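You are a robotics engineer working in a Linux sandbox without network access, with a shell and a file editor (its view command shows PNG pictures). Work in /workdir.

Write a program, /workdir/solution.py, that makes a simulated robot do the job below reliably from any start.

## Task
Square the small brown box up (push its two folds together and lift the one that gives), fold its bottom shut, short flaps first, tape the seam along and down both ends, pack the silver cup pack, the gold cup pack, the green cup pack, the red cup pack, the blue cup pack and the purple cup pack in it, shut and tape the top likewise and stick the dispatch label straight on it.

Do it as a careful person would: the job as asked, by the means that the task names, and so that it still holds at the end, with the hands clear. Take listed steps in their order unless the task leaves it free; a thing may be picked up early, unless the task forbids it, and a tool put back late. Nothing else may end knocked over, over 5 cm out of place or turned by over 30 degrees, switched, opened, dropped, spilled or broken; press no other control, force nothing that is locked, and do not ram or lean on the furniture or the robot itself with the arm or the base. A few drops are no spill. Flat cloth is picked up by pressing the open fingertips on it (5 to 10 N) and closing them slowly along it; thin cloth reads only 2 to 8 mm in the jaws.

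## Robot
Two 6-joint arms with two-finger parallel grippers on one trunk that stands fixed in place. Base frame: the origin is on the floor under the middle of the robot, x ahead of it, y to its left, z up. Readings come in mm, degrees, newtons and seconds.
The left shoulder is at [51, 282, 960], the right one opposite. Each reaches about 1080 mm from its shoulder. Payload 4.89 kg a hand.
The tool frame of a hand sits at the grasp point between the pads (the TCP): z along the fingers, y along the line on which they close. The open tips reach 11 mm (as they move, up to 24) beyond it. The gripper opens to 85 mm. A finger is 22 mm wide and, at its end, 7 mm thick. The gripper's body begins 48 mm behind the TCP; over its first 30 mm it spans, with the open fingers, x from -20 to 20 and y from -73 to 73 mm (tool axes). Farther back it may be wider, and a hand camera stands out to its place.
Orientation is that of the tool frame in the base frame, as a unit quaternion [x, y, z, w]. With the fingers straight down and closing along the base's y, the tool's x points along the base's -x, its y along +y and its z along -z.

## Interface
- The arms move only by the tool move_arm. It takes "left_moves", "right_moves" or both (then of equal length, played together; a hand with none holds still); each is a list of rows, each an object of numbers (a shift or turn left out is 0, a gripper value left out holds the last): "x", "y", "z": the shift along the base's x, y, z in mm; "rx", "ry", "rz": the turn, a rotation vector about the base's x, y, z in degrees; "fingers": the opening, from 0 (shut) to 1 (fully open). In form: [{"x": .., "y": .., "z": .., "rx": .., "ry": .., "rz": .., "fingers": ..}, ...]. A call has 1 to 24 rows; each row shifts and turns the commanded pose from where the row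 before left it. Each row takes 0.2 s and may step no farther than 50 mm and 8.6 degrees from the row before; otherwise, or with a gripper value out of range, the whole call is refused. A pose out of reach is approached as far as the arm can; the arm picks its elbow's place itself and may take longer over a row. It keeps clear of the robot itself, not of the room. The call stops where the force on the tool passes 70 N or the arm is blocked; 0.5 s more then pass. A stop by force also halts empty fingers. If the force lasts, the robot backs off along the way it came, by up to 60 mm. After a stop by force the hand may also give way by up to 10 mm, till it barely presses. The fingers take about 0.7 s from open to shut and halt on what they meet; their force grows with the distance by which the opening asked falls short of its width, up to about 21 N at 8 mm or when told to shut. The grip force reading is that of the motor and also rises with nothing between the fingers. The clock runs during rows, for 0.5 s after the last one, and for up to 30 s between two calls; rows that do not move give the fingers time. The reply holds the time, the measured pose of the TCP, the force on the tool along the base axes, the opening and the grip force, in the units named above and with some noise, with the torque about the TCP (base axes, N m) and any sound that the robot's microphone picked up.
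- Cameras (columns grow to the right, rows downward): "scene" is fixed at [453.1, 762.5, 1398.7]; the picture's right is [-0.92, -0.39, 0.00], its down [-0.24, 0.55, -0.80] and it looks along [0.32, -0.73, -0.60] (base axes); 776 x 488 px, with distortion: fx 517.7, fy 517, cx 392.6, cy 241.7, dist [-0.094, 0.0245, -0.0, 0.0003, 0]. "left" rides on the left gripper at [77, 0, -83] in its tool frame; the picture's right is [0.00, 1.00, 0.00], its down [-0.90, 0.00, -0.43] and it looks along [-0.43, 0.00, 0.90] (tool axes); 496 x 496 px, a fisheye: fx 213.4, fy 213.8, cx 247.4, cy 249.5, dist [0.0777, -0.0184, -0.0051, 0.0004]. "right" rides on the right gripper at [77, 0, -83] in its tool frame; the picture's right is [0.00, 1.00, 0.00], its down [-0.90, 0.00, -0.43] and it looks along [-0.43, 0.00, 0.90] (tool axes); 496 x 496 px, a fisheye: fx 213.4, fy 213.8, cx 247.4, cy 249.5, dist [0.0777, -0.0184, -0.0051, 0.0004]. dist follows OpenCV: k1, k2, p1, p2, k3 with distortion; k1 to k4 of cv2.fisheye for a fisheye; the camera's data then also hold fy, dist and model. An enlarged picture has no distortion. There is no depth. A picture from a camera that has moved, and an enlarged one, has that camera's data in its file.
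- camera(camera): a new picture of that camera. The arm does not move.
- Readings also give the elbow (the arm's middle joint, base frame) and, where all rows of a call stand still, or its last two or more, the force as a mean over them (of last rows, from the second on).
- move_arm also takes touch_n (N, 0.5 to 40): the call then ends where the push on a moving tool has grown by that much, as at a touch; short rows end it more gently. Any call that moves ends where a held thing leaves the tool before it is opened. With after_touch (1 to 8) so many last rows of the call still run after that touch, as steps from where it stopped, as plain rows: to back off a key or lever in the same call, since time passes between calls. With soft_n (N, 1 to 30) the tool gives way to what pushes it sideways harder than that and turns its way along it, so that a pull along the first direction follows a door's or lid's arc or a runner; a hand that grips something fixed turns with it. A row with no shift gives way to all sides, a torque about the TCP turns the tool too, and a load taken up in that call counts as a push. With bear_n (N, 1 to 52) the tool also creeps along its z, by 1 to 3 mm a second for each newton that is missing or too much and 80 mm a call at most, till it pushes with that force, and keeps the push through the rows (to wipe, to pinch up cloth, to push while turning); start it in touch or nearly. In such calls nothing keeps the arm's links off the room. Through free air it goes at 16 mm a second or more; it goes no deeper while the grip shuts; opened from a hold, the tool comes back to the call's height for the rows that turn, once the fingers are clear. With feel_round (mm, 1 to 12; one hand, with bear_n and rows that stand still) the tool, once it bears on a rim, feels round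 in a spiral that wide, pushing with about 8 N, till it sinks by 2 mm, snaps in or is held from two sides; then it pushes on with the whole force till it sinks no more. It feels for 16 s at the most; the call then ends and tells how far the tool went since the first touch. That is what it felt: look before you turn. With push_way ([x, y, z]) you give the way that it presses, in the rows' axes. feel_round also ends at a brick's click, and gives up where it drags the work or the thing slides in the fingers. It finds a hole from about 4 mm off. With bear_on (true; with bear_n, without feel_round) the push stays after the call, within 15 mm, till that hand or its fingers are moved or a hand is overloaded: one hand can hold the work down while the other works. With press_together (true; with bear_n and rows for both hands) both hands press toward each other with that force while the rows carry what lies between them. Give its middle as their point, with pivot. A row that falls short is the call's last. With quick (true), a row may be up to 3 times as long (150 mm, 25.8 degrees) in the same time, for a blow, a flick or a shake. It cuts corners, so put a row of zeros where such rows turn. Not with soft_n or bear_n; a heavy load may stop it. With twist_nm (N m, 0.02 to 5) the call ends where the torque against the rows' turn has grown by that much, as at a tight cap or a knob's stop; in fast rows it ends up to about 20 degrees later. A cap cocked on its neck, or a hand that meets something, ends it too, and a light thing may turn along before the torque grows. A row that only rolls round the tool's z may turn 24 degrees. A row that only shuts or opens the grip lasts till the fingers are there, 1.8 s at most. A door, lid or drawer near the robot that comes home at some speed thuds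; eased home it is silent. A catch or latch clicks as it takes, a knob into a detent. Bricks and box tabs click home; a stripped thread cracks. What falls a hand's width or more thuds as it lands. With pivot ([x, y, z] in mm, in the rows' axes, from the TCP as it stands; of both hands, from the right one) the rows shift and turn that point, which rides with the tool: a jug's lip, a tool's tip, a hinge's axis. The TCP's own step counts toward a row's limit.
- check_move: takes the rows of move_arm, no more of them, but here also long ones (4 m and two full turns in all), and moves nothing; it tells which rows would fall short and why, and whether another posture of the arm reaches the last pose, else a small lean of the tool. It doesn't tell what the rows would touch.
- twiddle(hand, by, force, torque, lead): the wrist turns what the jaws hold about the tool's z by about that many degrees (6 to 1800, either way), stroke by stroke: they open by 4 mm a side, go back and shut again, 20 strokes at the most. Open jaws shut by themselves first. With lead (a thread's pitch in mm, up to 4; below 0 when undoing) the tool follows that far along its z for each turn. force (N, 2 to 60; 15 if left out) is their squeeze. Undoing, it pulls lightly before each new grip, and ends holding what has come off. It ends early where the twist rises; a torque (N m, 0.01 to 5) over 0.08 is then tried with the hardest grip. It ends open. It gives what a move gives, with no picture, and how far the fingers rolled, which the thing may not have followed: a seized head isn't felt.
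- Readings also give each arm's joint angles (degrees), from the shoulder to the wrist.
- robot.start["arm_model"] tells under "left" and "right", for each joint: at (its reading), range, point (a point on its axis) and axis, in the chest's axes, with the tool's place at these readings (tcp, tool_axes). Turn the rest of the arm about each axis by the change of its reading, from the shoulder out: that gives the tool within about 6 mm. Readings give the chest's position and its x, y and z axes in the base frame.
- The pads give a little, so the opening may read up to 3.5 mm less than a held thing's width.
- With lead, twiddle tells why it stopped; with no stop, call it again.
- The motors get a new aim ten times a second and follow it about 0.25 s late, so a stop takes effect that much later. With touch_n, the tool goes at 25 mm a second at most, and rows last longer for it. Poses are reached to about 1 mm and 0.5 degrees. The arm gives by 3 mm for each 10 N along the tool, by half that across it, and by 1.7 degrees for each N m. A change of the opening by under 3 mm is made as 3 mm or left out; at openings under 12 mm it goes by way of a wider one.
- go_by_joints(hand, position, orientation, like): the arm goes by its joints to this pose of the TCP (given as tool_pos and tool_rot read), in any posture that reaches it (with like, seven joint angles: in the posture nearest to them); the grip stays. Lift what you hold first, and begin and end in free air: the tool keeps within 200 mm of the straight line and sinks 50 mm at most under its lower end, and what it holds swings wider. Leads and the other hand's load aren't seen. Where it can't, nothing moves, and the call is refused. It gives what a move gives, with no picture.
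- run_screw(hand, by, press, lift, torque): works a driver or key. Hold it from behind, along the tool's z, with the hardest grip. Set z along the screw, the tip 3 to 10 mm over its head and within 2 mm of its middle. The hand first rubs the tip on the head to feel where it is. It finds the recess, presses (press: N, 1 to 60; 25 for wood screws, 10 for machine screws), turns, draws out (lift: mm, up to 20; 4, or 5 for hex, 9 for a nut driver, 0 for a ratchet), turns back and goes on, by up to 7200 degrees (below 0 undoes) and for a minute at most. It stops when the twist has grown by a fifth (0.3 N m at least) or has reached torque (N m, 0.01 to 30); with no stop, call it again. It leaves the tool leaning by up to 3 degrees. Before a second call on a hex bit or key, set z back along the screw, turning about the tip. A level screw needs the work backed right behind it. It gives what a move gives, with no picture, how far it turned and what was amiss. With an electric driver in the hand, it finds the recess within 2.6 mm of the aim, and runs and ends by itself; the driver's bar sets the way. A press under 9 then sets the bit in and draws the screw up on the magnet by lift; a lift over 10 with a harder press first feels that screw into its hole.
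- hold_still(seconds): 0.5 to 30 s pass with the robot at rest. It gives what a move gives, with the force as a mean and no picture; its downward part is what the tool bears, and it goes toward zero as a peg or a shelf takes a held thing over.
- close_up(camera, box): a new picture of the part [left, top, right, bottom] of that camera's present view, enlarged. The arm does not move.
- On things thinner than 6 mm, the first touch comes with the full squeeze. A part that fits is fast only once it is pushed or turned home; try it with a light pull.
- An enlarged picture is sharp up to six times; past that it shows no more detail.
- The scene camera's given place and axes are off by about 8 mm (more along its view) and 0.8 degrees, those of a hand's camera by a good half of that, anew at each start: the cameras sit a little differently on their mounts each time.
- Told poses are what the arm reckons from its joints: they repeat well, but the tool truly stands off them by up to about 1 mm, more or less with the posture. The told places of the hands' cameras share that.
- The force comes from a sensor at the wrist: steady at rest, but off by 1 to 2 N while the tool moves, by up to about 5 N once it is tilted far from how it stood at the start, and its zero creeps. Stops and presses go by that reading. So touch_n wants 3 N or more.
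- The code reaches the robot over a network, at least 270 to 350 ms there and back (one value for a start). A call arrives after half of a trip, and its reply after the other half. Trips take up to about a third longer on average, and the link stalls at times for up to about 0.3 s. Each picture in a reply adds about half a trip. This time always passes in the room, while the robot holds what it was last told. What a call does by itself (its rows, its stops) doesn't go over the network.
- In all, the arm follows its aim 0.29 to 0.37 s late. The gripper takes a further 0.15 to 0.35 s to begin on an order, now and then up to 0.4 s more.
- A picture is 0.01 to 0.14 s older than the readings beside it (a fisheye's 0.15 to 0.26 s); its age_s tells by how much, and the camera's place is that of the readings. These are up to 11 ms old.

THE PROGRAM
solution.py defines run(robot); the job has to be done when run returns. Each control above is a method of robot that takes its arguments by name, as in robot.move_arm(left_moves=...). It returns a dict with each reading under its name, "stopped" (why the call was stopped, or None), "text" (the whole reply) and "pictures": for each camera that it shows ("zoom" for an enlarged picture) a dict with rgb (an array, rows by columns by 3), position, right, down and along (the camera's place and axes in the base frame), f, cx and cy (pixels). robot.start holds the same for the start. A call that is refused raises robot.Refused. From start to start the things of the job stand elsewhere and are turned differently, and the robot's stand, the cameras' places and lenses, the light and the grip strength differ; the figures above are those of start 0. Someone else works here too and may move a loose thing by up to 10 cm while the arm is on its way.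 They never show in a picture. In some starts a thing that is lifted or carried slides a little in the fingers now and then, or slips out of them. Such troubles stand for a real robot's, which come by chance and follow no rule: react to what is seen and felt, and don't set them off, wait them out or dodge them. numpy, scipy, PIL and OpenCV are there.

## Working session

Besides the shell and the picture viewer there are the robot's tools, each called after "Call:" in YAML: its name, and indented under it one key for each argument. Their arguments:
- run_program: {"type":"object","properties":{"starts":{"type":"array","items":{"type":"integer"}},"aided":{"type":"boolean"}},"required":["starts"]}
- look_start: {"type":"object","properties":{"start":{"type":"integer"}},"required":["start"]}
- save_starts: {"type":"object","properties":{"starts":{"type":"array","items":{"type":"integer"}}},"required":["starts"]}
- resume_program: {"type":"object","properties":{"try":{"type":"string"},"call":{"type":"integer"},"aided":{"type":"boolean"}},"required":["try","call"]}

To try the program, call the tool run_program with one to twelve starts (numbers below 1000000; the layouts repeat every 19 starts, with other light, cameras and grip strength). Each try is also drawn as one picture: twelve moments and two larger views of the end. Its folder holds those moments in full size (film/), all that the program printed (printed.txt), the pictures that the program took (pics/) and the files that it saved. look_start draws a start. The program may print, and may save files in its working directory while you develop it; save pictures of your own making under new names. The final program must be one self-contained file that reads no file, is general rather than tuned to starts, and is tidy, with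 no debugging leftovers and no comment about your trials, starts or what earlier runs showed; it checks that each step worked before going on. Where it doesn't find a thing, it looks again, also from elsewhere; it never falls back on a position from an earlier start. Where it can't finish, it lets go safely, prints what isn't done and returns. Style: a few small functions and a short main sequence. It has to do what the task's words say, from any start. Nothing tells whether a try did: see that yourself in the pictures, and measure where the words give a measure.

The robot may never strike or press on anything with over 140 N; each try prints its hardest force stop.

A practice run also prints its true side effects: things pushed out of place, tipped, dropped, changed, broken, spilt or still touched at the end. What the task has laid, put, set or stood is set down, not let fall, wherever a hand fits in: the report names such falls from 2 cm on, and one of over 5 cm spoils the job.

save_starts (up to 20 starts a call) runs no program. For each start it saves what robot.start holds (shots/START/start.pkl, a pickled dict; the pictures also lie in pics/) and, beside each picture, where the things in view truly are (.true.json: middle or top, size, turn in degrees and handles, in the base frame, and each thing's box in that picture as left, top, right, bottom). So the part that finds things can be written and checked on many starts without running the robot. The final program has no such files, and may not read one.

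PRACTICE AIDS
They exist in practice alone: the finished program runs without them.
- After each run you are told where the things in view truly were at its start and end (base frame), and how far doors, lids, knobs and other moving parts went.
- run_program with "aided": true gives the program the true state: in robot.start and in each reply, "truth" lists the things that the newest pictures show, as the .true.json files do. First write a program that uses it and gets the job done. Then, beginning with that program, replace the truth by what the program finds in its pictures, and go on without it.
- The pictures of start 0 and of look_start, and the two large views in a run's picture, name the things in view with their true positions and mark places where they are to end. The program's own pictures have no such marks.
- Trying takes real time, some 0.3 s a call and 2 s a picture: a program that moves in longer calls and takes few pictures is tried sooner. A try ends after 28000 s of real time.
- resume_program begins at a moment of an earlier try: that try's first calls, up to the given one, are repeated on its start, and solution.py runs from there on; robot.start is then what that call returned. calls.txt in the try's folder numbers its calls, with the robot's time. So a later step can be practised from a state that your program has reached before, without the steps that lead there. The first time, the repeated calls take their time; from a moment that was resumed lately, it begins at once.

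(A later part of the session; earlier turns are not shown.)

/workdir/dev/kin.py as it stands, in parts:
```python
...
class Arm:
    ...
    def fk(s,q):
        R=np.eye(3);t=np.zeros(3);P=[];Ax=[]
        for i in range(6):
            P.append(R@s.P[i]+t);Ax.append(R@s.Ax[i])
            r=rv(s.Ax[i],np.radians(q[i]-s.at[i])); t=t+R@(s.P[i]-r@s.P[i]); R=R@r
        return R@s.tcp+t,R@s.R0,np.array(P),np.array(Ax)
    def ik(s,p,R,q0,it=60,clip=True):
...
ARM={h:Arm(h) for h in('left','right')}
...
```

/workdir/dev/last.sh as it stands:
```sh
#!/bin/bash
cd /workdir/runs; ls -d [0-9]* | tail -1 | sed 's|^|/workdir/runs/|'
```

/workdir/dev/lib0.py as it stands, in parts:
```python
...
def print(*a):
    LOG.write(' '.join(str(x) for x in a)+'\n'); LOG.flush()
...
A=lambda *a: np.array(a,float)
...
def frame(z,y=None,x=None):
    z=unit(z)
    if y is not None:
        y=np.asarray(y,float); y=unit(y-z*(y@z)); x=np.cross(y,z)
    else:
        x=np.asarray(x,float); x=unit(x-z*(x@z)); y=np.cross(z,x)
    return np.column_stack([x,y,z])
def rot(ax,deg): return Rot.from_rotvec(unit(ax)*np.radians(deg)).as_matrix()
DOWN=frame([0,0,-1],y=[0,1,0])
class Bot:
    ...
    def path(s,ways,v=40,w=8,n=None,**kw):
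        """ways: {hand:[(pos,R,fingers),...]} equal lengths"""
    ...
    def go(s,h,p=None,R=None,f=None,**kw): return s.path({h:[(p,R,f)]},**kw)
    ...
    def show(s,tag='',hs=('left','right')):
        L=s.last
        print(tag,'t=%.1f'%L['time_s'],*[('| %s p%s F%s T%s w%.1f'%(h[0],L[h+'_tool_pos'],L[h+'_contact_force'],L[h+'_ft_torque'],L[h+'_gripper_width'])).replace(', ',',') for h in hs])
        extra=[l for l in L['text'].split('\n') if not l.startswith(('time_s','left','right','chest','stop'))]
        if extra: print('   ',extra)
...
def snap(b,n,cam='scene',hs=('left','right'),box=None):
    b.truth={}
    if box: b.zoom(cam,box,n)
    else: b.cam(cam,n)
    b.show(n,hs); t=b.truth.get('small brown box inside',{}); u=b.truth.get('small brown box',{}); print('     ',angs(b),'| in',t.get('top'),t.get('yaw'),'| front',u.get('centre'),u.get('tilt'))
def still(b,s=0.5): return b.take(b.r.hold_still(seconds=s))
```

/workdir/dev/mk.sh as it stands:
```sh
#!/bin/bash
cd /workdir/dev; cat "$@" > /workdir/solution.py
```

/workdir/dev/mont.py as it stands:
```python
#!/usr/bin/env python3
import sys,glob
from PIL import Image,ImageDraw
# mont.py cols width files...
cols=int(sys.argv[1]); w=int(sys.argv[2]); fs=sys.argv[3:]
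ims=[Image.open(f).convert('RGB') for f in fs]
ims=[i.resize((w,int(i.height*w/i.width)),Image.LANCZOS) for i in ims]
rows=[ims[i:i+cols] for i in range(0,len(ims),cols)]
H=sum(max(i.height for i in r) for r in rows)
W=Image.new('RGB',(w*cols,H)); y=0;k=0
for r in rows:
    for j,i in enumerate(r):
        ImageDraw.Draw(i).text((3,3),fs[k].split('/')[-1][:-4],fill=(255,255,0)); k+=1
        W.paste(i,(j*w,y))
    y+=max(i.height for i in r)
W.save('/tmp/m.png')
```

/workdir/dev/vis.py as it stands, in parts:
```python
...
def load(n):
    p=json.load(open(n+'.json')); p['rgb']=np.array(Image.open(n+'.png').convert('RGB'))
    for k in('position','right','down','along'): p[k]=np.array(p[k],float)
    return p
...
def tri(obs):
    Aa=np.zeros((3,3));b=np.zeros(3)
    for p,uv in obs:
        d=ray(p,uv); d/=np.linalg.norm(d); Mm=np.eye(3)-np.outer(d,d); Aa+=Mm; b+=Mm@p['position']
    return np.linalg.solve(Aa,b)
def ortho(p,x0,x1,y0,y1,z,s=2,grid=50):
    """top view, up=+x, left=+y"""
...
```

View /tmp/m.png

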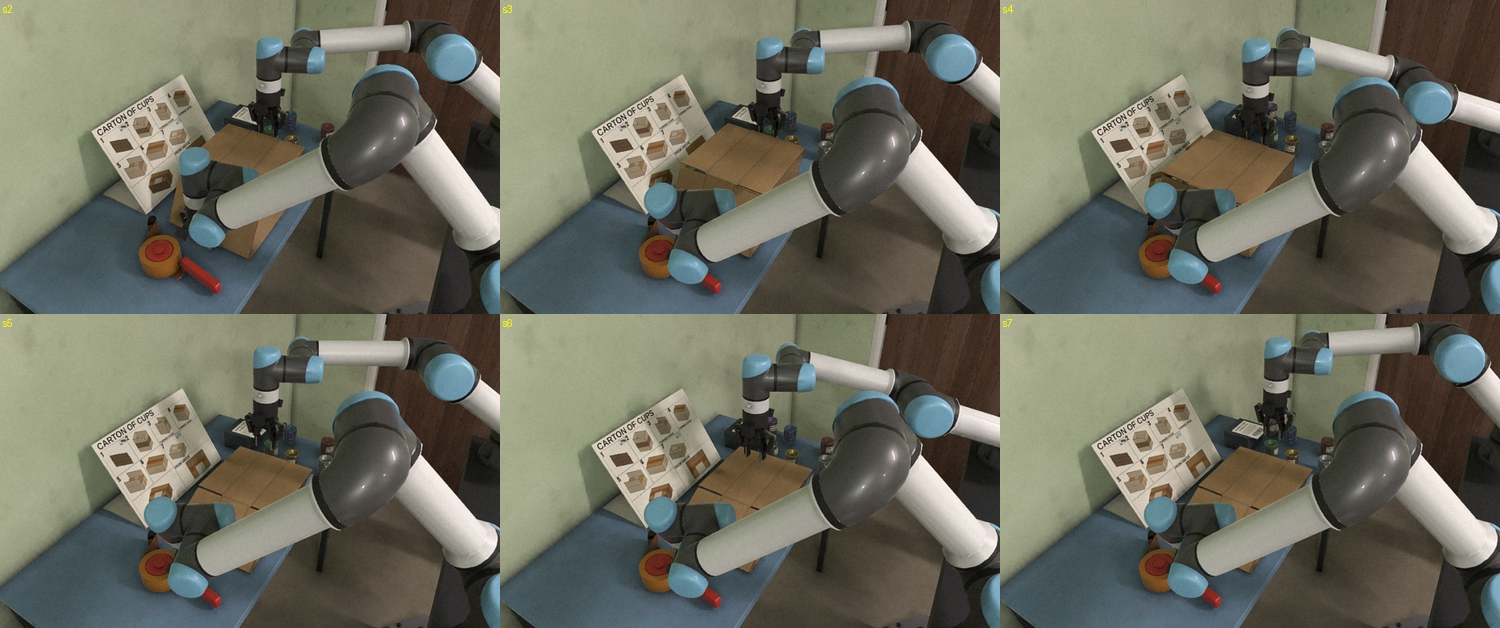

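```bash
cd $(/workdir/dev/last.sh); echo $PYTHONPATH; cat > /workdir/dev/py <<'E'
#!/bin/bash
PYTHONPATH=/workdir/dev:$PYTHONPATH exec python3 "$@"
E
chmod +x /workdir/dev/py; /workdir/dev/py -c "
from vis import *
Image.fromarray(ortho(load('gunz0'),610,970,360,720,795,2.2,20)).save('o.png')
"; /workdir/dev/mont.py 3 600 o.png gunz1.png gunz2.png g1.png g2.png g3.png
```

```text
(no output)
```

View /tmp/m.png

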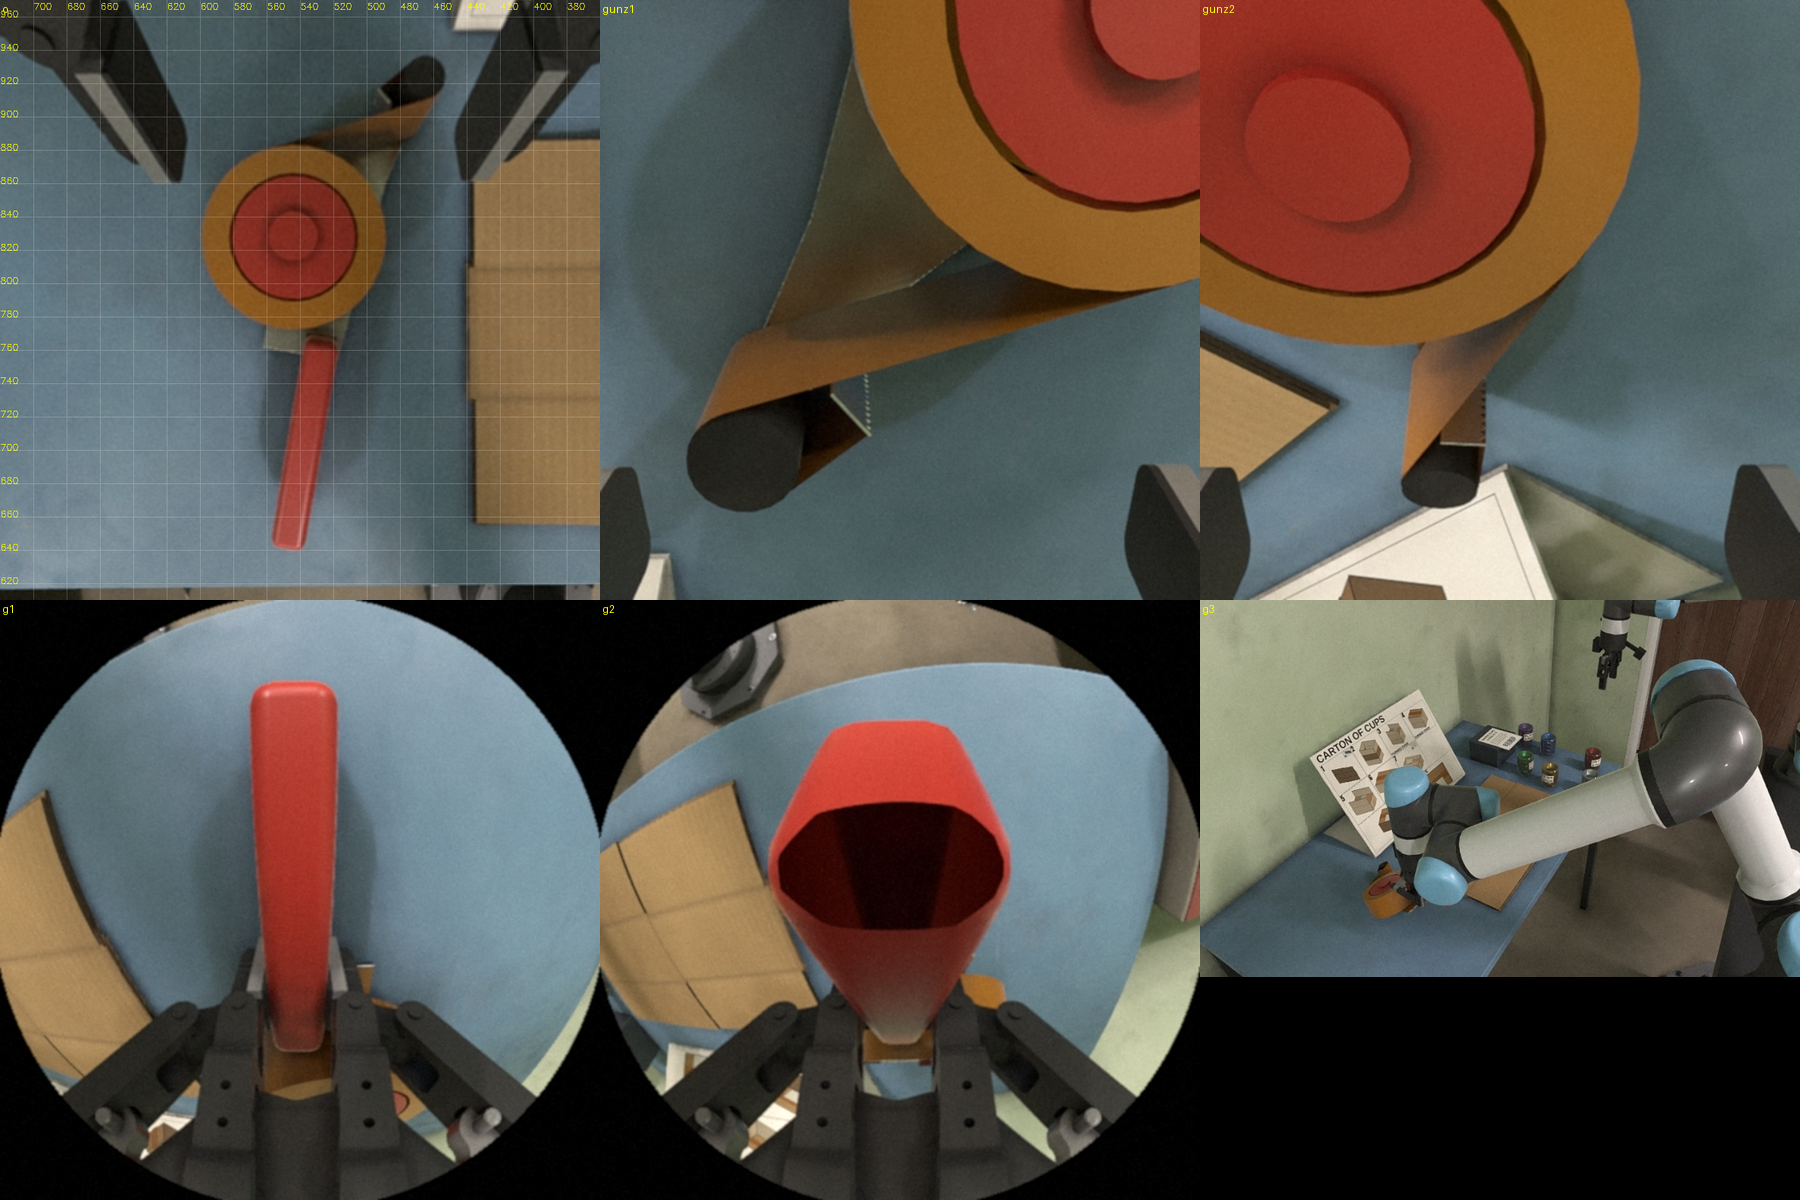

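```bash
cd /workdir/dev
cat > e6.py <<'E'
def run(robot):
    b=Bot(robot)
    RL=frame([0,0,-1],y=[1,0,0]); RR=frame([0,0,-1],y=[-1,0,0])
    b.path({'left':[(A(765,440,900),RL,0.5)],'right':[(A(765,-34,900),RR,0.5)]})
    b.path({'left':[(A(765,440,764),RL,0.5)],'right':[(A(765,-34,764),RR,0.5)]})
    b.path({'left':[(A(765,422,764),)],'right':[(A(765,-21,764),)]},v=2); still(b); b.show()
    def pose(a):
        pre=np.interp(a,[8,32],[8,0]); s=np.interp(a,[30,120],[0,1]); sh=A(-40*s,-110*s,0); r=np.radians(a)
        lean=np.interp(a,[45,118],[0,44]); Rn=rot([1,0,0],-lean)
        # fingertip corner nearest the box
        tipz=742+22*np.sin(np.radians(lean)); tip=A(765,420-pre*1.3+max(0,(tipz-743.6)*np.tan(r-np.pi/2)*(a>90))+3.6*np.sin(r)+np.interp(a,[8,32],[1.4,0]),tipz)
        L=tip+Rn@A(0,11,22)+sh
        Rr=A(765,-29+pre+180*(1-np.cos(r))-3.6*np.sin(r)-max(0,-np.cos(r))*8,764+180*np.sin(r)-6.3)+sh
        return (L,Rn@RL),(Rr,)
    def sweep(angles,v=5):
        P=[pose(a) for a in angles]; b.path({'left':[p[0] for p in P],'right':[p[1] for p in P]},v=v,w=4)
    sweep([4,6,8,12,16,20,24,28,32],4); sweep(range(36,91,6),8); still(b); snap(b,'s0')
    sweep([95,100,105]); still(b); snap(b,'s1')
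    sweep([110,115,118]); still(b); snap(b,'s2')
    L=b.cmd['left']; sh=A(-40,-110,0)*88/90
    for i,a in enumerate((105,95,85,75,65,55)):
        r=np.radians(a); b.go('right',A(765,-29+180*(1-np.cos(r))-3.6*np.sin(r),764+180*np.sin(r)-6.3)+sh,v=6); still(b); snap(b,'t%d'%i)
    still(b,10); snap(b,'u')
E
./mk.sh lib0.py e6.py
```

```text
(no output)
```

Call:
run_program:
  starts: [20]
  aided: true

```text
start 20: the program ran to its end; ended at 70 s after 35 calls; force stops 0; side effects: none; picture: runs/008_start20/film.png
truly, at the start (base frame, mm): small brown box middle [765.0, 290.0, 742.0], turned -90.0 degrees; silver cup pack middle [615.0, -101.0, 774.0], turned -43.0 degrees; small brown box inside top [720.0, 290.0, 833.0], turned -90.0 degrees; gold cup pack middle [734.0, -74.0, 774.0], turned -174.0 degrees; green cup pack middle [830.0, -95.0, 774.0], turned -81.0 degrees; red cup pack middle [652.0, -217.0, 774.0], turned -124.0 degrees; blue cup pack middle [813.0, -228.0, 774.0], turned 87.0 degrees; purple cup pack middle [910.0, -250.0, 774.0], turned -121.0 degrees; dispatch label middle [940.0, -130.0, 815.0], turned -90.0 degrees; small brown box back bottom flap middle [669.0, 110.0, 752.0], turned to 0.0 degrees (shut 90.0, open 0.0); small brown box front bottom flap middle [669.0, 290.0, 742.0], turned to 0.0 degrees (shut 90.0, open 0.0); small brown box left bottom flap middle [673.0, 330.0, 749.0], turned to 0.0 degrees (shut 90.0, open 0.0); small brown box right bottom flap middle [673.0, 70.0, 745.0], turned to -0.0 degrees (shut 90.0, open 0.0); small brown box back wall middle [765.0, 110.0, 752.0], turned to 178.0 degrees (shut 90.0, open 0.0); label feeder middle [966.0, -130.0, 777.0], turned -90.0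 degrees; small brown box left wall middle [765.0, 330.0, 749.0], turned to 2.0 degrees (shut 90.0, open 0.0)
truly, at the end (base frame, mm): small brown box middle [727.0, 183.0, 742.0], turned -90.0 degrees; silver cup pack middle [615.0, -101.0, 774.0], turned -43.0 degrees; small brown box inside top [682.0, 182.0, 833.0], turned -90.0 degrees; gold cup pack middle [726.0, -138.0, 774.0], turned -175.0 degrees; green cup pack middle [830.0, -95.0, 774.0], turned -81.0 degrees; red cup pack middle [652.0, -217.0, 774.0], turned -124.0 degrees; blue cup pack middle [813.0, -228.0, 774.0], turned 87.0 degrees; purple cup pack middle [910.0, -250.0, 774.0], turned -121.0 degrees; dispatch label middle [940.0, -130.0, 815.0], turned -90.0 degrees; small brown box left wall middle [727.0, 266.0, 821.0], turned to 57.5 degrees (shut 90.0, open 0.0); small brown box right wall middle [728.0, 3.0, 819.0], turned to 57.5 degrees (shut 90.0, open 0.0); small brown box left top flap middle [819.0, 266.0, 821.0], turned to 0.0 degrees (shut 90.0, open 0.0); small brown box left bottom flap middle [634.0, 266.0, 821.0], turned to 0.0 degrees (shut 90.0, open 0.0); small brown box right bottom flap middle [635.0, 2.0, 818.0], turned to -0.0 degrees (shut 90.0, open 0.0); small brown box right top flap middle [820.0, 3.0, 818.0], turned to -0.0 degrees (shut 90.0, open 0.0); small brown box back wall middle [727.0, 86.0, 897.0], turned to 122.5 degrees (shut 90.0, open 0.0)
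truly, parts that move: small brown box back bottom flap turns from 90 (shut) to 0 (open) degrees: 0 at the start, 0 to 0 on the way, 0 at the end; small brown box front bottom flap turns from 90 (shut) to 0 (open) degrees: 0 at the start, 0 to 0 on the way, 0 at the end; small brown box left bottom flap turns from 90 (shut) to 0 (open) degrees: 0 at the start, 0 to 0 on the way, 0 at the end; small brown box right bottom flap turns from 90 (shut) to 0 (open) degrees: -0 at the start, -0 to -0 on the way, -0 at the end; small brown box back wall turns from 90 (shut) to 0 (open) degrees: 178 at the start, 57 to 178 on the way, 122.5 at the end; small brown box left wall turns from 90 (shut) to 0 (open) degrees: 2 at the start, 2 to 123 on the way, 57.5 at the end; small brown box right top flap turns from 90 (shut) to 0 (open) degrees: -0 at the start, -0 to -0 on the way, -0 at the end; small brown box left top flap turns from 90 (shut) to 0 (open) degrees: 0 at the start, 0 to 0 on the way, 0 at the end
```

```bash
cd $(/workdir/dev/last.sh); cat log.txt | cut -c1-200; /workdir/dev/mont.py 3 500 s0.png s2.png u.png
```

```text
 t=9.3 | l p[765.8,431.3,764.9] F[-0.3,22.0,1.0] T[0.42,0.06,-0.1] w41.9 | r p[765.6,-29.9,763.5] F[-1.0,-21.6,2.1] T[-0.22,-0.17,0.13] w42.8
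s0 t=23.1 | l p[739.5,370.5,766.7] F[1.3,0.9,-0.6] T[0.1,0.17,-0.04] w41.9 | r p[738.8,73.7,936.8] F[-0.7,-2.0,0.3] T[0.12,-0.07,0.05] w42.8
      bbf=0.0 bw=87.7 lbf=0.0 ltf=0.0 lw=92.3 rbf=-0.0 rtf=-0.0 | in [694.0, 215.0, 840.0] -90.0 | front [739.0, 219.0, 748.0] 3
s1 t=27.2 | l p[733.0,357.4,766.4] F[1.7,1.0,-0.6] T[0.01,0.17,-0.1] w41.9 | r p[732.3,99.8,931.4] F[-0.1,-1.8,1.7] T[0.06,-0.03,0.05] w42.8
      bbf=0.0 btf=0.0 bw=73.1 lbf=0.0 ltf=0.0 lw=106.9 rbf=-0.0 rtf=-0.0 | in [688.0, 199.0, 841.0] -90.0 | front None None
s2 t=31.6 | l p[727.1,347.0,765.2] F[2.3,3.7,-0.7] T[-0.36,0.22,-0.24] w41.9 | r p[726.4,119.3,915.4] F[-0.9,-4.1,0.1] T[0.02,-0.17,0.03] w42.8
      bbf=0.0 btf=0.0 bw=57.0 lbf=0.0 ltf=0.0 lw=123.0 rbf=-0.0 rtf=-0.0 | in [682.0, 176.0, 845.0] -90.0 | front None None
t0 t=36.0 | l p[727.2,346.3,765.5] F[2.2,-0.4,0.5] T[0.09,0.23,-0.21] w41.9 | r p[726.7,85.8,930.6] F[-0.7,-0.1,0.2] T[-0.05,-0.11,0.04] w42.8
      bbf=0.0 bw=73.9 lbf=0.0 ltf=0.0 lw=106.1 rbf=-0.0 rtf=-0.0 | in [682.0, 182.0, 833.0] -90.0 | front [727.0, 183.0, 742.0] 0
t1 t=40.4 | l p[727.2,346.3,765.5] F[2.3,-0.3,0.4] T[0.07,0.24,-0.22] w41.9 | r p[726.3,55.0,936.2] F[-0.8,-0.5,0.4] T[0.0,-0.11,0.03] w42.8
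      bbf=0.0 bw=84.4 lbf=0.0 ltf=0.0 lw=95.6 rbf=-0.0 rtf=-0.0 | in [682.0, 182.0, 833.0] -90.0 | front [727.0, 183.0, 742.0] 0
t2 t=44.6 | l p[727.2,346.3,765.5] F[2.6,-0.4,0.6] T[0.1,0.27,-0.25] w41.9 | r p[726.5,23.3,936.1] F[-0.9,0.1,0.5] T[-0.06,-0.13,0.03] w42.8
      bbf=0.0 bw=94.8 lbf=0.0 ltf=0.0 lw=85.2 rbf=-0.0 rtf=-0.0 | in [682.0, 182.0, 833.0] -90.0 | front [727.0, 183.0, 742.0] 0
t3 t=48.9 | l p[727.2,346.3,765.5] F[2.7,-0.6,0.3] T[0.09,0.29,-0.27] w41.9 | r p[726.4,-6.8,930.3] F[-0.9,-0.2,-0.2] T[-0.02,-0.12,0.05] w42.8
      bbf=0.0 bw=104.5 lbf=0.0 ltf=0.0 lw=75.5 rbf=-0.0 rtf=-0.0 | in [682.0, 182.0, 833.0] -90.0 | front [727.0, 183.0, 742.0] 0
t4 t=53.1 | l p[727.2,346.3,765.5] F[2.7,-0.6,0.5] T[0.11,0.29,-0.27] w41.9 | r p[726.0,-36.7,919.4] F[-0.7,0.0,0.1] T[-0.04,-0.09,0.04] w42.8
      bbf=0.0 bw=114.8 lbf=0.0 ltf=0.0 lw=65.2 rbf=-0.0 rtf=-0.0 | in [682.0, 182.0, 833.0] -90.0 | front [727.0, 183.0, 742.0] 0
t5 t=57.5 | l p[727.2,346.3,765.5] F[2.7,-0.3,0.0] T[0.04,0.29,-0.27] w41.9 | r p[725.9,-63.4,904.4] F[-0.3,0.0,0.2] T[-0.01,-0.04,0.01] w42.8
      bbf=0.0 bw=122.5 lbf=0.0 ltf=0.0 lw=57.5 rbf=-0.0 rtf=-0.0 rw=57.5 | in [682.0, 182.0, 833.0] -90.0 | front None None
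u t=69.2 | l p[727.2,346.3,765.5] F[2.3,-0.5,0.5] T[0.11,0.24,-0.23] w41.9 | r p[725.9,-63.4,904.4] F[-0.3,-0.3,0.5] T[0.04,-0.05,0.02] w42.8
      bbf=0.0 bw=122.5 lbf=0.0 ltf=0.0 lw=57.5 rbf=-0.0 rtf=-0.0 rw=57.5 | in [682.0, 182.0, 833.0] -90.0 | front None None
```

View /tmp/m.png

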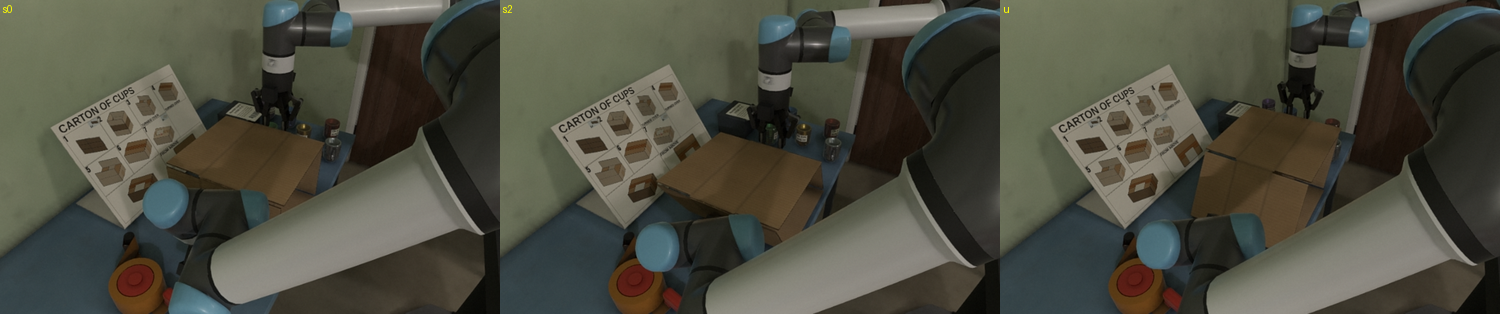

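```bash
cd /workdir/dev
cat > mock.py <<'E'
import numpy as np,sys,pickle,re
from scipy.spatial.transform import Rotation as Rot
from kin import ARM
def caps(h,q,width=85):
    p,R,P,Ax=ARM[h].fk(q); z=R[:,2]; W=p-242*z; n=P[4]-P[3]; n/=np.linalg.norm(n)
    hw=50+width*0.14
    return {'upper':(P[1],P[2]+131*n,60),'elbow':(P[2]+160*n,P[2],62),'fore':(P[2],P[3],45),'w1':(P[3]-15*n,P[4],45),
      'w2':(P[4]-(W-P[4])*0.15,W,45),'w3':(W-15*z,p-118*z,42),'palm':(p-72*z-R[:,1]*(hw-10),p-72*z+R[:,1]*(hw-10),22),
      'f1':(p-50*z+R[:,1]*(hw-8),p+10*z+R[:,1]*(width/2+3),11),'f2':(p-50*z-R[:,1]*(hw-8),p+10*z-R[:,1]*(width/2+3),11),
      'cam':(p+R@[40,0,-115],p+R@[84,0,-98],22)}
def segd(a,b,c,d):
    t=np.linspace(0,1,14)[:,None]; X=a+(b-a)*t; v=d-c; s=np.clip((X-c)@v/(v@v),0,1)[:,None]
    return np.linalg.norm(X-c-s*v,axis=1).min()
def boxd(a,b,lo,hi):
    X=a+(b-a)*np.linspace(0,1,10)[:,None]; return np.linalg.norm(np.maximum(0,np.maximum(lo-X,X-hi)),axis=1).min()
def clear(qs,ws,obst):
    C={h:caps(h,qs[h],ws[h]) for h in qs}; out=[]
    for n,(a,b,r) in C['left'].items():
        for m,(c,d,s) in C['right'].items(): out.append((segd(a,b,c,d)-r-s,'L%s/R%s'%(n,m)))
    for h in C:
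        for n,(a,b,r) in C[h].items():
            if n in('w3','palm','cam','f1','f2'):
                for m in('fore','upper'): c,d,s=C[h][m]; out.append((segd(a,b,c,d)-r-s,'%s%s/%s'%(h[0].upper(),n,m)))
            if n in('f1','f2'): continue
            for m,(lo,hi) in obst.items(): out.append((boxd(a,b,np.array(lo),np.array(hi))-r,'%s%s/%s'%(h[0].upper(),n,m)))
    return sorted(out)
OBST={'table':([575,-340,700],[1250,800,740]),'cups':([590,-300,740],[950,-30,808])}
class Refused(Exception): pass
class Mock:
    Refused=Refused
    def __init__(s,q=None):
        s.q=q or {'left':np.array([3.6,14.7,85.1,99.9,90,3.6]),'right':np.array([-2.5,1,95.9,97,89.9,-2.5])}
        s.cmd={h:ARM[h].fk(s.q[h])[:2] for h in s.q}; s.w={h:85. for h in s.q}; s.t=0; s.n=0; s.obst=dict(OBST)
        s.start=s.read(); s.start['arm_model']=pickle.load(open('/workdir/shots/0/start.pkl','rb'))['arm_model']
    def read(s):
        r={'stopped':None,'text':'','time_s':s.t,'pictures':{}}
        for h in s.q:
            p,R=ARM[h].fk(s.q[h])[:2]; r[h+'_tool_pos']=p.round(1).tolist(); r[h+'_tool_rot']=Rot.from_matrix(R).as_quat().tolist()
            r[h+'_contact_force']=[0,0,0]; r[h+'_ft_torque']=[0,0,0]; r[h+'_gripper_width']=s.w[h]; r[h+'_grip_force']=0; r[h+'_joint angles']=np.insert(s.q[h],2,0).tolist()
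        return r
    def move_arm(s,left_moves=None,right_moves=None,**kw):
        s.n+=1; rows={h:m for h,m in(('left',left_moves),('right',right_moves)) if m}; worst=(1e9,''); err={h:0 for h in rows}; step=dict(err); s5={h:1 for h in rows}
        N=len(next(iter(rows.values())))
        for i in range(N):
            for h in rows:
                r=rows[h][i]; p,R=s.cmd[h]; g=lambda *k:np.array([r.get(a,0) for a in k],float)
                s.cmd[h]=(p+g('x','y','z'),Rot.from_rotvec(g('rx','ry','rz'),degrees=True).as_matrix()@R)
                if 'fingers' in r: s.w[h]=85*r['fingers']
                q,e=ARM[h].ik(*s.cmd[h],s.q[h]); err[h]=max(err[h],e); step[h]=max(step[h],np.abs(q-s.q[h]).max()); s.q[h]=q; s5[h]=min(s5[h],abs(np.sin(np.radians(q[4]))))
            if i%2==0 or i==N-1: worst=min(worst,clear(s.q,s.w,s.obst)[0])
        s.t+=0.2*N+0.9
        print(s.n,*['%s p%s q%s step%.0f s5=%.2f%s'%(h[0],s.cmd[h][0].round().astype(int),s.q[h].round().astype(int),step[h],s5[h],' SHORT %.0f'%err[h] if err[h]>1 else '') for h in rows],'clear %.0f %s'%worst)
        return s.read()
    def hold_still(s,seconds): return s.read()
    def camera(s,camera): return {'pictures':{camera:{'rgb':np.zeros((4,4,3),np.uint8)}},'stopped':None}
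    def close_up(s,camera,box): return {'pictures':{'zoom':{'rgb':np.zeros((4,4,3),np.uint8)}},'stopped':None}
def from_text(L,R): return {'left':np.array(L,float),'right':np.array(R,float)}
if __name__=='__main__':
    import os; os.makedirs('/tmp/mock',exist_ok=True); os.chdir('/tmp/mock')
    g={}; exec(open('/workdir/solution.py').read(),g); m=Mock()
    if 'MOCK_START' in g:
        for h,(p,R) in g['MOCK_START'].items(): m.q[h]=ARM[h].ik(np.array(p,float),R,m.q[h],200)[0]
        m=Mock(m.q)
    g['run'](m)
E
cat > e7.py <<'E'
MOCK_START={'left':([727,346,765],rot([1,0,0],-44)@frame([0,0,-1],y=[1,0,0])),'right':([726,-63,904],frame([0,0,-1],y=[-1,0,0]))}
def run(robot):
    b=Bot(robot)
    b.path({'left':[(A(727,400,860),)],'right':[(A(726,-90,950),)]})
    b.path({'left':[(A(560,400,950),DOWN)],'right':[(A(560,-90,980),DOWN)]})
    FW=frame([1,0,0],x=[0,0,1])
    def held(th,C,pitch=0,fold=0,out=0):
        """C = middle of the bottom rim plane; th wall angle"""
        r=np.radians(th); w=A(0,-np.cos(r),np.sin(r)); P=rot([0,1,0],pitch); res={}
        for h,s in(('left',1),('right',-1)):
            H=rot(w,s*fold); Rw=frame([1,0,0],x=w)
            n=np.cross(w,A(1,0,0))*s
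            res[h]=(C+P@(A(0,s*131.8,0)+H@A(-70-out,0,0)),P@H@Rw)
        return res
    def C(th,y=183,x=680): r=np.radians(th); return A(x,y-90*np.cos(r),743.6+90*np.sin(r))
    def mv(*P,f=None,**kw): b.path({h:[(*p[h],f) for p in P] for h in('left','right')},**kw)
    mv(held(57.5,C(57.5),out=70),f=0.6); snap(b,'a0','left')
    mv(held(57.5,C(57.5)),v=15); mv(held(57.5,C(57.5)),f=0,n=6); still(b); snap(b,'a1')
    mv(*[held(t,C(t)+[0,0,2]) for t in(65,75,90)],v=10); still(b); snap(b,'a2')
    mv(*[held(t,C(t)+[0,0,2]) for t in(105,120,135,148)],v=10); still(b); snap(b,'a3')
    mv(*[held(t,C(t)+[0,0,2]) for t in(135,120,105,90)],v=10); still(b); snap(b,'a4')
    # stand it up
    def up(p):
        r=np.radians(p); return held(90,A(680+30*p/90,230,740+93.6*np.cos(r)+188*np.sin(r)+10),p)
    mv(*[up(p) for p in range(0,91,10)],v=20,w=5); still(b); snap(b,'a5')
    Cc=A(710,230,928.5)
    mv(held(90,Cc,90),v=3); still(b); snap(b,'a6')
    mv(held(90,Cc,90),f=0.5,n=6); still(b); snap(b,'a7')
E
./mk.sh lib0.py e7.py; ./py mock.py
```

```text
1 l p[727 400 860] q[ -24   37   88  104   51 -122] step5 s5=0.76 r p[726 -90 950] q[ 16  37  69 106  90 -74] step2 s5=1.00 clear 47 Lcam/table
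2 l p[560 400 950] q[-13   5 114 119  90 -13] step9 s5=0.79 r p[560 -90 980] q[ 20  16  95 112  90  21] step7 s5=1.00 clear 68 Lw3/fore
3 l p[540 266 820] q[  5  76 133 273  95 148] step21 s5=0.56 SHORT 192 r p[540   3 820] q[  45   70  100  260  135 -147] step19 s5=0.38 clear -15 Rcam/fore
4 l p[610 266 820] q[  4  71 122 273  94 148] step2 s5=1.00 SHORT 154 r p[610   3 820] q[  39   71   94  255  129 -147] step1 s5=0.73 clear 16 Lpalm/table
5 l p[610 266 820] q[  4  71 122 273  94 148] step0 s5=1.00 SHORT 69 r p[610   3 820] q[  39   71   94  255  129 -147] step0 s5=0.78 clear 18 Lpalm/table
6 l p[610 315 836] q[ -6  69 127 273  84 175] step5 s5=0.99 SHORT 92 r p[610  51 836] q[  43   71   87  248  133 -175] step5 s5=0.73 SHORT 26 clear 21 Lpalm/table
7 l p[610 391 793] q[-28  80 122 273  53 175] step3 s5=0.79 SHORT 306 r p[610 128 793] q[  48   80   70  240  138 -175] step2 s5=0.66 SHORT 330 clear -8 Lpalm/table
8 l p[610 315 836] q[ -6  69 127 273  84 175] step3 s5=0.81 SHORT 287 r p[610  51 836] q[  43   71   87  248  133 -175] step2 s5=0.67 SHORT 307 clear -6 Lpalm/table
9 l p[ 710  362 1008] q[ -7  22  83 105  90 173] step14 s5=0.96 SHORT 102 r p[ 710   98 1008] q[  29   51   36   87   90 -151] step10 s5=0.69 SHORT 26 clear 29 Rw3/fore
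10 l p[710 362 998] q[ -7  23  84 107  90 173] step0 s5=1.00 r p[710  98 998] q[  29   51   38   88   90 -151] step0 s5=1.00 clear 75 Lw3/fore
11 l p[710 362 998] q[ -7  23  84 107  90 173] step0 s5=1.00 r p[710  98 998] q[  29   51   38   88   90 -151] step0 s5=1.00 clear 75 Lw3/fore
```

```bash
cd /workdir/dev; cat > e7.py <<'E'
MOCK_START={'left':([727,346,765],rot([1,0,0],-44)@frame([0,0,-1],y=[1,0,0])),'right':([726,-63,904],frame([0,0,-1],y=[-1,0,0]))}
def run(robot):
    b=Bot(robot)
    b.path({'left':[(A(727,400,860),)],'right':[(A(726,-90,950),)]})
    b.path({'left':[(A(540,300,960),DOWN)],'right':[(A(540,-20,980),DOWN)]})
    def held(th,C,pitch=0,fold=0,out=0):
        """C = middle of the bottom rim plane; th wall angle"""
        r=np.radians(th); w=A(0,-np.cos(r),np.sin(r)); P=rot([0,1,0],pitch); res={}
        for h,s,t in(('left',1,28),('right',-1,12)):
            t=np.radians(t)
            H=rot(w,s*fold); Rw=frame(A(1,0,0)*np.cos(t)-w*np.sin(t),x=-w)
            res[h]=(C+P@(A(0,s*131.8,0)+H@(A(-78,0,0)+w*15-out*Rw[:,2])),P@H@Rw)
        return res
    def C(th,y=183,x=680): r=np.radians(th); return A(x,y-90*np.cos(r),743.6+90*np.sin(r))
    def mv(*P,f=None,**kw): b.path({h:[(*p[h],f) for p in P] for h in('left','right')},**kw)
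    mv(held(57.5,C(57.5),out=70),f=0.6); snap(b,'a0','left')
    mv(held(57.5,C(57.5)),v=15); mv(held(57.5,C(57.5)),f=0,n=6); still(b); snap(b,'a1')
    mv(*[held(t,C(t)+[0,0,2]) for t in(65,75,90)],v=10); still(b); snap(b,'a2')
    def up(p):
        r=np.radians(p); return held(90,A(680+20*p/90,200,740+93.6*np.cos(r)+188*np.sin(r)+10),p)
    mv(*[up(p) for p in range(0,31,10)],v=20,w=5); still(b); snap(b,'a3')
    C30=A(687,200,925)
    mv(*[held(t,C30,30) for t in(105,120,135,148)],v=10); still(b); snap(b,'a4')
    mv(*[held(t,C30,30) for t in(135,120,105,90)],v=10); still(b); 
    mv(*[up(p) for p in range(30,91,10)],v=20,w=5); still(b); snap(b,'a5')
    Cc=A(700,200,928.5)
    mv(held(90,Cc,90),v=3); still(b); snap(b,'a6')
    mv(held(90,Cc,90),f=0.5,n=6); still(b); snap(b,'a7')
E
./mk.sh lib0.py e7.py; ./py mock.py
```

```text
1 l p[727 400 860] q[ -24   37   88  104   51 -122] step5 s5=0.76 r p[726 -90 950] q[ 16  37  69 106  90 -74] step2 s5=1.00 clear 47 Lcam/table
2 l p[540 300 960] q[ -2   4 114 118  90  -2] step10 s5=0.78 r p[540 -20 980] q[ 27  20  91 111  90  27] step8 s5=1.00 clear 68 Lw3/fore
3 l p[540 241 860] q[ 20  45 137 244 123 -20] step13 s5=0.84 r p[534 -13 844] q[ 41  59 115 252 124  40] step14 s5=0.83 clear 35 Rw3/fore
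4 l p[602 258 832] q[ 14  50 129 243 118 -23] step2 s5=0.85 r p[602  -5 832] q[ 36  62 106 247 119  39] step2 s5=0.84 clear 37 Rw3/fore
5 l p[602 258 832] q[ 14  50 129 243 118 -23] step0 s5=0.89 r p[602  -5 832] q[ 36  62 106 247 119  39] step0 s5=0.87 clear 38 Rpalm/cups
6 l p[602 315 851] q[ -5  44 140 245  85  -2] step5 s5=0.91 r p[602  51 851] q[ 43  61  97 232 132  11] step4 s5=0.74 clear 41 Rpalm/cups
7 l p[627 332 977] q[ -6   6 125 162  87  -5] step13 s5=0.99 r p[627  68 977] q[ 39  32  97 170 118  29] step10 s5=0.73 clear 42 Lw3/fore
8 l p[623 345 971] q[-22   8 133 176  52  35] step5 s5=0.79 r p[623  81 971] q[ 44  38  91 166 133 -23] step7 s5=0.74 clear 20 Rcam/fore
9 l p[627 332 977] q[ -6   6 124 162  87  -5] step5 s5=0.83 r p[627  68 977] q[ 39  32  96 170 118  29] step7 s5=0.75 clear 29 Rcam/fore
10 l p[ 715  332 1016] q[-3 41 49 62 92 -3] step11 s5=1.00 r p[ 715   68 1016] q[26 61 13 64 85 25] step16 s5=0.88 clear 63 Rw3/fore
11 l p[ 715  332 1006] q[-3 42 50 64 92 -3] step0 s5=1.00 r p[ 715   68 1006] q[26 60 17 66 85 25] step1 s5=1.00 clear 74 Rw3/fore
12 l p[ 715  332 1006] q[-3 42 50 64 92 -3] step0 s5=1.00 r p[ 715   68 1006] q[26 60 17 66 85 25] step0 s5=1.00 clear 74 Rw3/fore
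```

Call:
resume_program:
  try: "008_start20"
  call: 35
  aided: true

```text
start 20: the program ran to its end; ended at 118 s after 28 calls; force stops 0; side effects: none; picture: runs/009_start20/film.png
truly, at the start (base frame, mm): small brown box middle [765.0, 290.0, 742.0], turned -90.0 degrees; silver cup pack middle [615.0, -101.0, 774.0], turned -43.0 degrees; small brown box inside top [720.0, 290.0, 833.0], turned -90.0 degrees; gold cup pack middle [734.0, -74.0, 774.0], turned -174.0 degrees; green cup pack middle [830.0, -95.0, 774.0], turned -81.0 degrees; red cup pack middle [652.0, -217.0, 774.0], turned -124.0 degrees; blue cup pack middle [813.0, -228.0, 774.0], turned 87.0 degrees; purple cup pack middle [910.0, -250.0, 774.0], turned -121.0 degrees; dispatch label middle [940.0, -130.0, 815.0], turned -90.0 degrees; small brown box back bottom flap middle [669.0, 110.0, 752.0], turned to 0.0 degrees (shut 90.0, open 0.0); small brown box front bottom flap middle [669.0, 290.0, 742.0], turned to 0.0 degrees (shut 90.0, open 0.0); small brown box left bottom flap middle [673.0, 330.0, 749.0], turned to 0.0 degrees (shut 90.0, open 0.0); small brown box right bottom flap middle [673.0, 70.0, 745.0], turned to -0.0 degrees (shut 90.0, open 0.0); small brown box back wall middle [765.0, 110.0, 752.0], turned to 178.0 degrees (shut 90.0, open 0.0); label feeder middle [966.0, -130.0, 777.0], turned -90.0 degrees; small brown box left wall middle [765.0, 330.0, 749.0], turned to 2.0 degrees (shut 90.0, open 0.0)
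truly, at the end (base frame, mm): small brown box middle [608.0, 200.0, 881.0], turned -90.0 degrees; silver cup pack middle [615.0, -101.0, 774.0], turned -43.0 degrees; small brown box inside top [700.0, 200.0, 926.0], turned -90.0 degrees; gold cup pack middle [726.0, -138.0, 774.0], turned -175.0 degrees; green cup pack middle [830.0, -95.0, 774.0], turned -81.0 degrees; red cup pack middle [652.0, -217.0, 774.0], turned -124.0 degrees; blue cup pack middle [813.0, -228.0, 774.0], turned 87.0 degrees; purple cup pack middle [910.0, -250.0, 774.0], turned -121.0 degrees; dispatch label middle [940.0, -130.0, 815.0], turned -90.0 degrees; small brown box right bottom flap middle [700.0, 68.0, 974.0], turned to 0.5 degrees (shut 90.0, open 0.0); small brown box left bottom flap middle [699.0, 331.0, 974.0], turned to 0.1 degrees (shut 90.0, open 0.0); small brown box right wall middle [701.0, 67.0, 881.0], turned to 89.4 degrees (shut 90.0, open 0.0); small brown box left wall middle [699.0, 331.0, 881.0], turned to 89.4 degrees (shut 90.0, open 0.0); small brown box back bottom flap middle [792.0, 199.0, 978.0], turned to 0.0 degrees (shut 90.0, open 0.0); small brown box front bottom flap middle [607.0, 200.0, 978.0], turned to -1.2 degrees (shut 90.0, open 0.0); small brown box back wall middle [792.0, 199.0, 881.0], turned to 90.6 degrees (shut 90.0, open 0.0)
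truly, parts that move: small brown box back bottom flap turns from 90 (shut) to 0 (open) degrees: 0 at the start, 0 to 0 on the way, 0 at the end; small brown box front bottom flap turns from 90 (shut) to 0 (open) degrees: 0 at the start, -1.2 to 0 on the way, -1.2 at the end; small brown box left bottom flap turns from 90 (shut) to 0 (open) degrees: 0 at the start, -3.5 to 0.2 on the way, 0.1 at the end; small brown box right bottom flap turns from 90 (shut) to 0 (open) degrees: -0 at the start, -0 to 3.5 on the way, 0.5 at the end; small brown box back wall turns from 90 (shut) to 0 (open) degrees: 178 at the start, 45 to 178 on the way, 90.6 at the end; small brown box left wall turns from 90 (shut) to 0 (open) degrees: 2 at the start, 2 to 135 on the way, 89.4 at the end; small brown box right top flap turns from 90 (shut) to 0 (open) degrees: -0 at the start, -0 to -0 on the way, -0 at the end; small brown box left top flap turns from 90 (shut) to 0 (open) degrees: 0 at the start, 0 to 0 on the way, 0 at the end
```

```bash
cd $(/workdir/dev/last.sh); cat log.txt | cut -c1-200; /workdir/dev/mont.py 4 400 a?.png
```

```text
a0 t=77.9 | l p[539.7,240.5,860.4] F[0.8,-0.4,0.6] T[-0.01,0.08,0.1] w51.1 | r p[533.6,-13.8,844.8] F[-1.6,-6.2,-0.5] T[0.22,-0.2,0.8] w50.8
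      bbf=0.0 bw=122.5 fbf=0.0 lbf=0.0 lw=57.5 rbf=-0.0 rw=57.5 | in [682.0, 182.0, 833.0] -90.0 | front [727.0, 183.0, 742.0] 0
a1 t=84.9 | l p[601.7,258.4,832.5] F[-1.2,-0.5,1.2] T[0.01,-0.38,-0.13] w3.6 | r p[602.2,-5.3,831.3] F[-2.5,-6.8,-0.2] T[0.28,0.07,0.99] w3.6
      bbf=0.0 bw=122.6 fbf=0.0 lbf=-0.3 lw=57.4 rbf=0.4 rw=57.4 | in [682.0, 182.0, 834.0] -90.0 | front [727.0, 182.0, 742.0] 0
a2 t=89.5 | l p[602.0,314.6,850.5] F[0.5,-1.0,-0.5] T[0.14,0.08,0.24] w3.6 | r p[602.5,51.0,850.5] F[-1.3,-5.9,-3.0] T[0.25,-0.4,0.7] w3.6
      bbf=0.0 bw=89.9 fbf=0.0 lbf=-0.0 lw=90.1 rbf=0.5 rw=90.1 | in [683.0, 182.0, 835.0] -90.0 | front [727.0, 183.0, 743.0] 0
a3 t=94.5 | l p[626.9,331.9,977.7] F[-0.6,0.5,-1.1] T[0.18,0.2,0.09] w3.6 | r p[627.3,68.2,976.3] F[-0.6,-4.6,-2.8] T[0.33,-0.57,0.33] w3.6
      bbf=0.0 bw=89.9 fbf=0.0 lbf=-0.2 lw=90.1 rbf=0.6 rw=90.1 | in [689.0, 199.0, 923.0] -90.0 | front [681.0, 200.0, 822.0] 30
a4 t=99.2 | l p[622.0,344.4,968.6] F[-3.1,1.1,-8.4] T[1.48,0.45,-0.23] w7.9 | r p[624.7,80.9,973.8] F[3.3,-4.6,4.8] T[0.91,-0.65,-0.28] w7.6
      bbf=0.0 bw=45.0 fbf=-1.2 lbf=-3.5 lw=135.0 rbf=3.5 rw=135.0 | in [703.0, 135.0, 948.0] -90.0 | front [695.0, 134.0, 846.0] 31
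a5 t=108.7 | l p[714.5,331.5,1016.2] F[1.4,2.3,-0.9] T[0.09,0.38,0.01] w3.6 | r p[715.6,67.9,1015.4] F[-0.2,-2.3,0.6] T[-0.04,-0.25,0.0] w3.6
      bbf=0.0 bw=90.8 fbf=-1.2 lbf=-0.2 lw=89.2 rbf=0.7 rw=89.2 | in [699.0, 200.0, 935.0] -89.0 | front [607.0, 200.0, 892.0] 91
a6 t=112.6 | l p[714.7,331.7,1007.6] F[0.8,1.1,1.2] T[0.06,-0.25,-0.01] w3.6 | r p[715.7,68.5,1007.8] F[-0.5,-2.0,6.1] T[-0.15,0.03,-0.02] w3.6
      bbf=0.0 bw=90.9 fbf=-1.2 lbf=0.1 lw=89.1 rbf=0.5 rw=89.1 | in [700.0, 201.0, 927.0] -89.0 | front [608.0, 200.0, 882.0] 90
a7 t=117.3 | l p[714.6,331.5,1006.8] F[1.2,-0.7,-0.2] T[0.07,0.17,-0.04] w42.8 | r p[714.9,68.0,1005.9] F[0.3,-0.3,0.6] T[0.06,0.05,0.02] w42.8
      bbf=0.0 bw=90.6 fbf=-1.2 lbf=0.1 lw=89.4 rbf=0.5 rw=89.4 | in [700.0, 200.0, 926.0] -90.0 | front [608.0, 200.0, 881.0] 90
```

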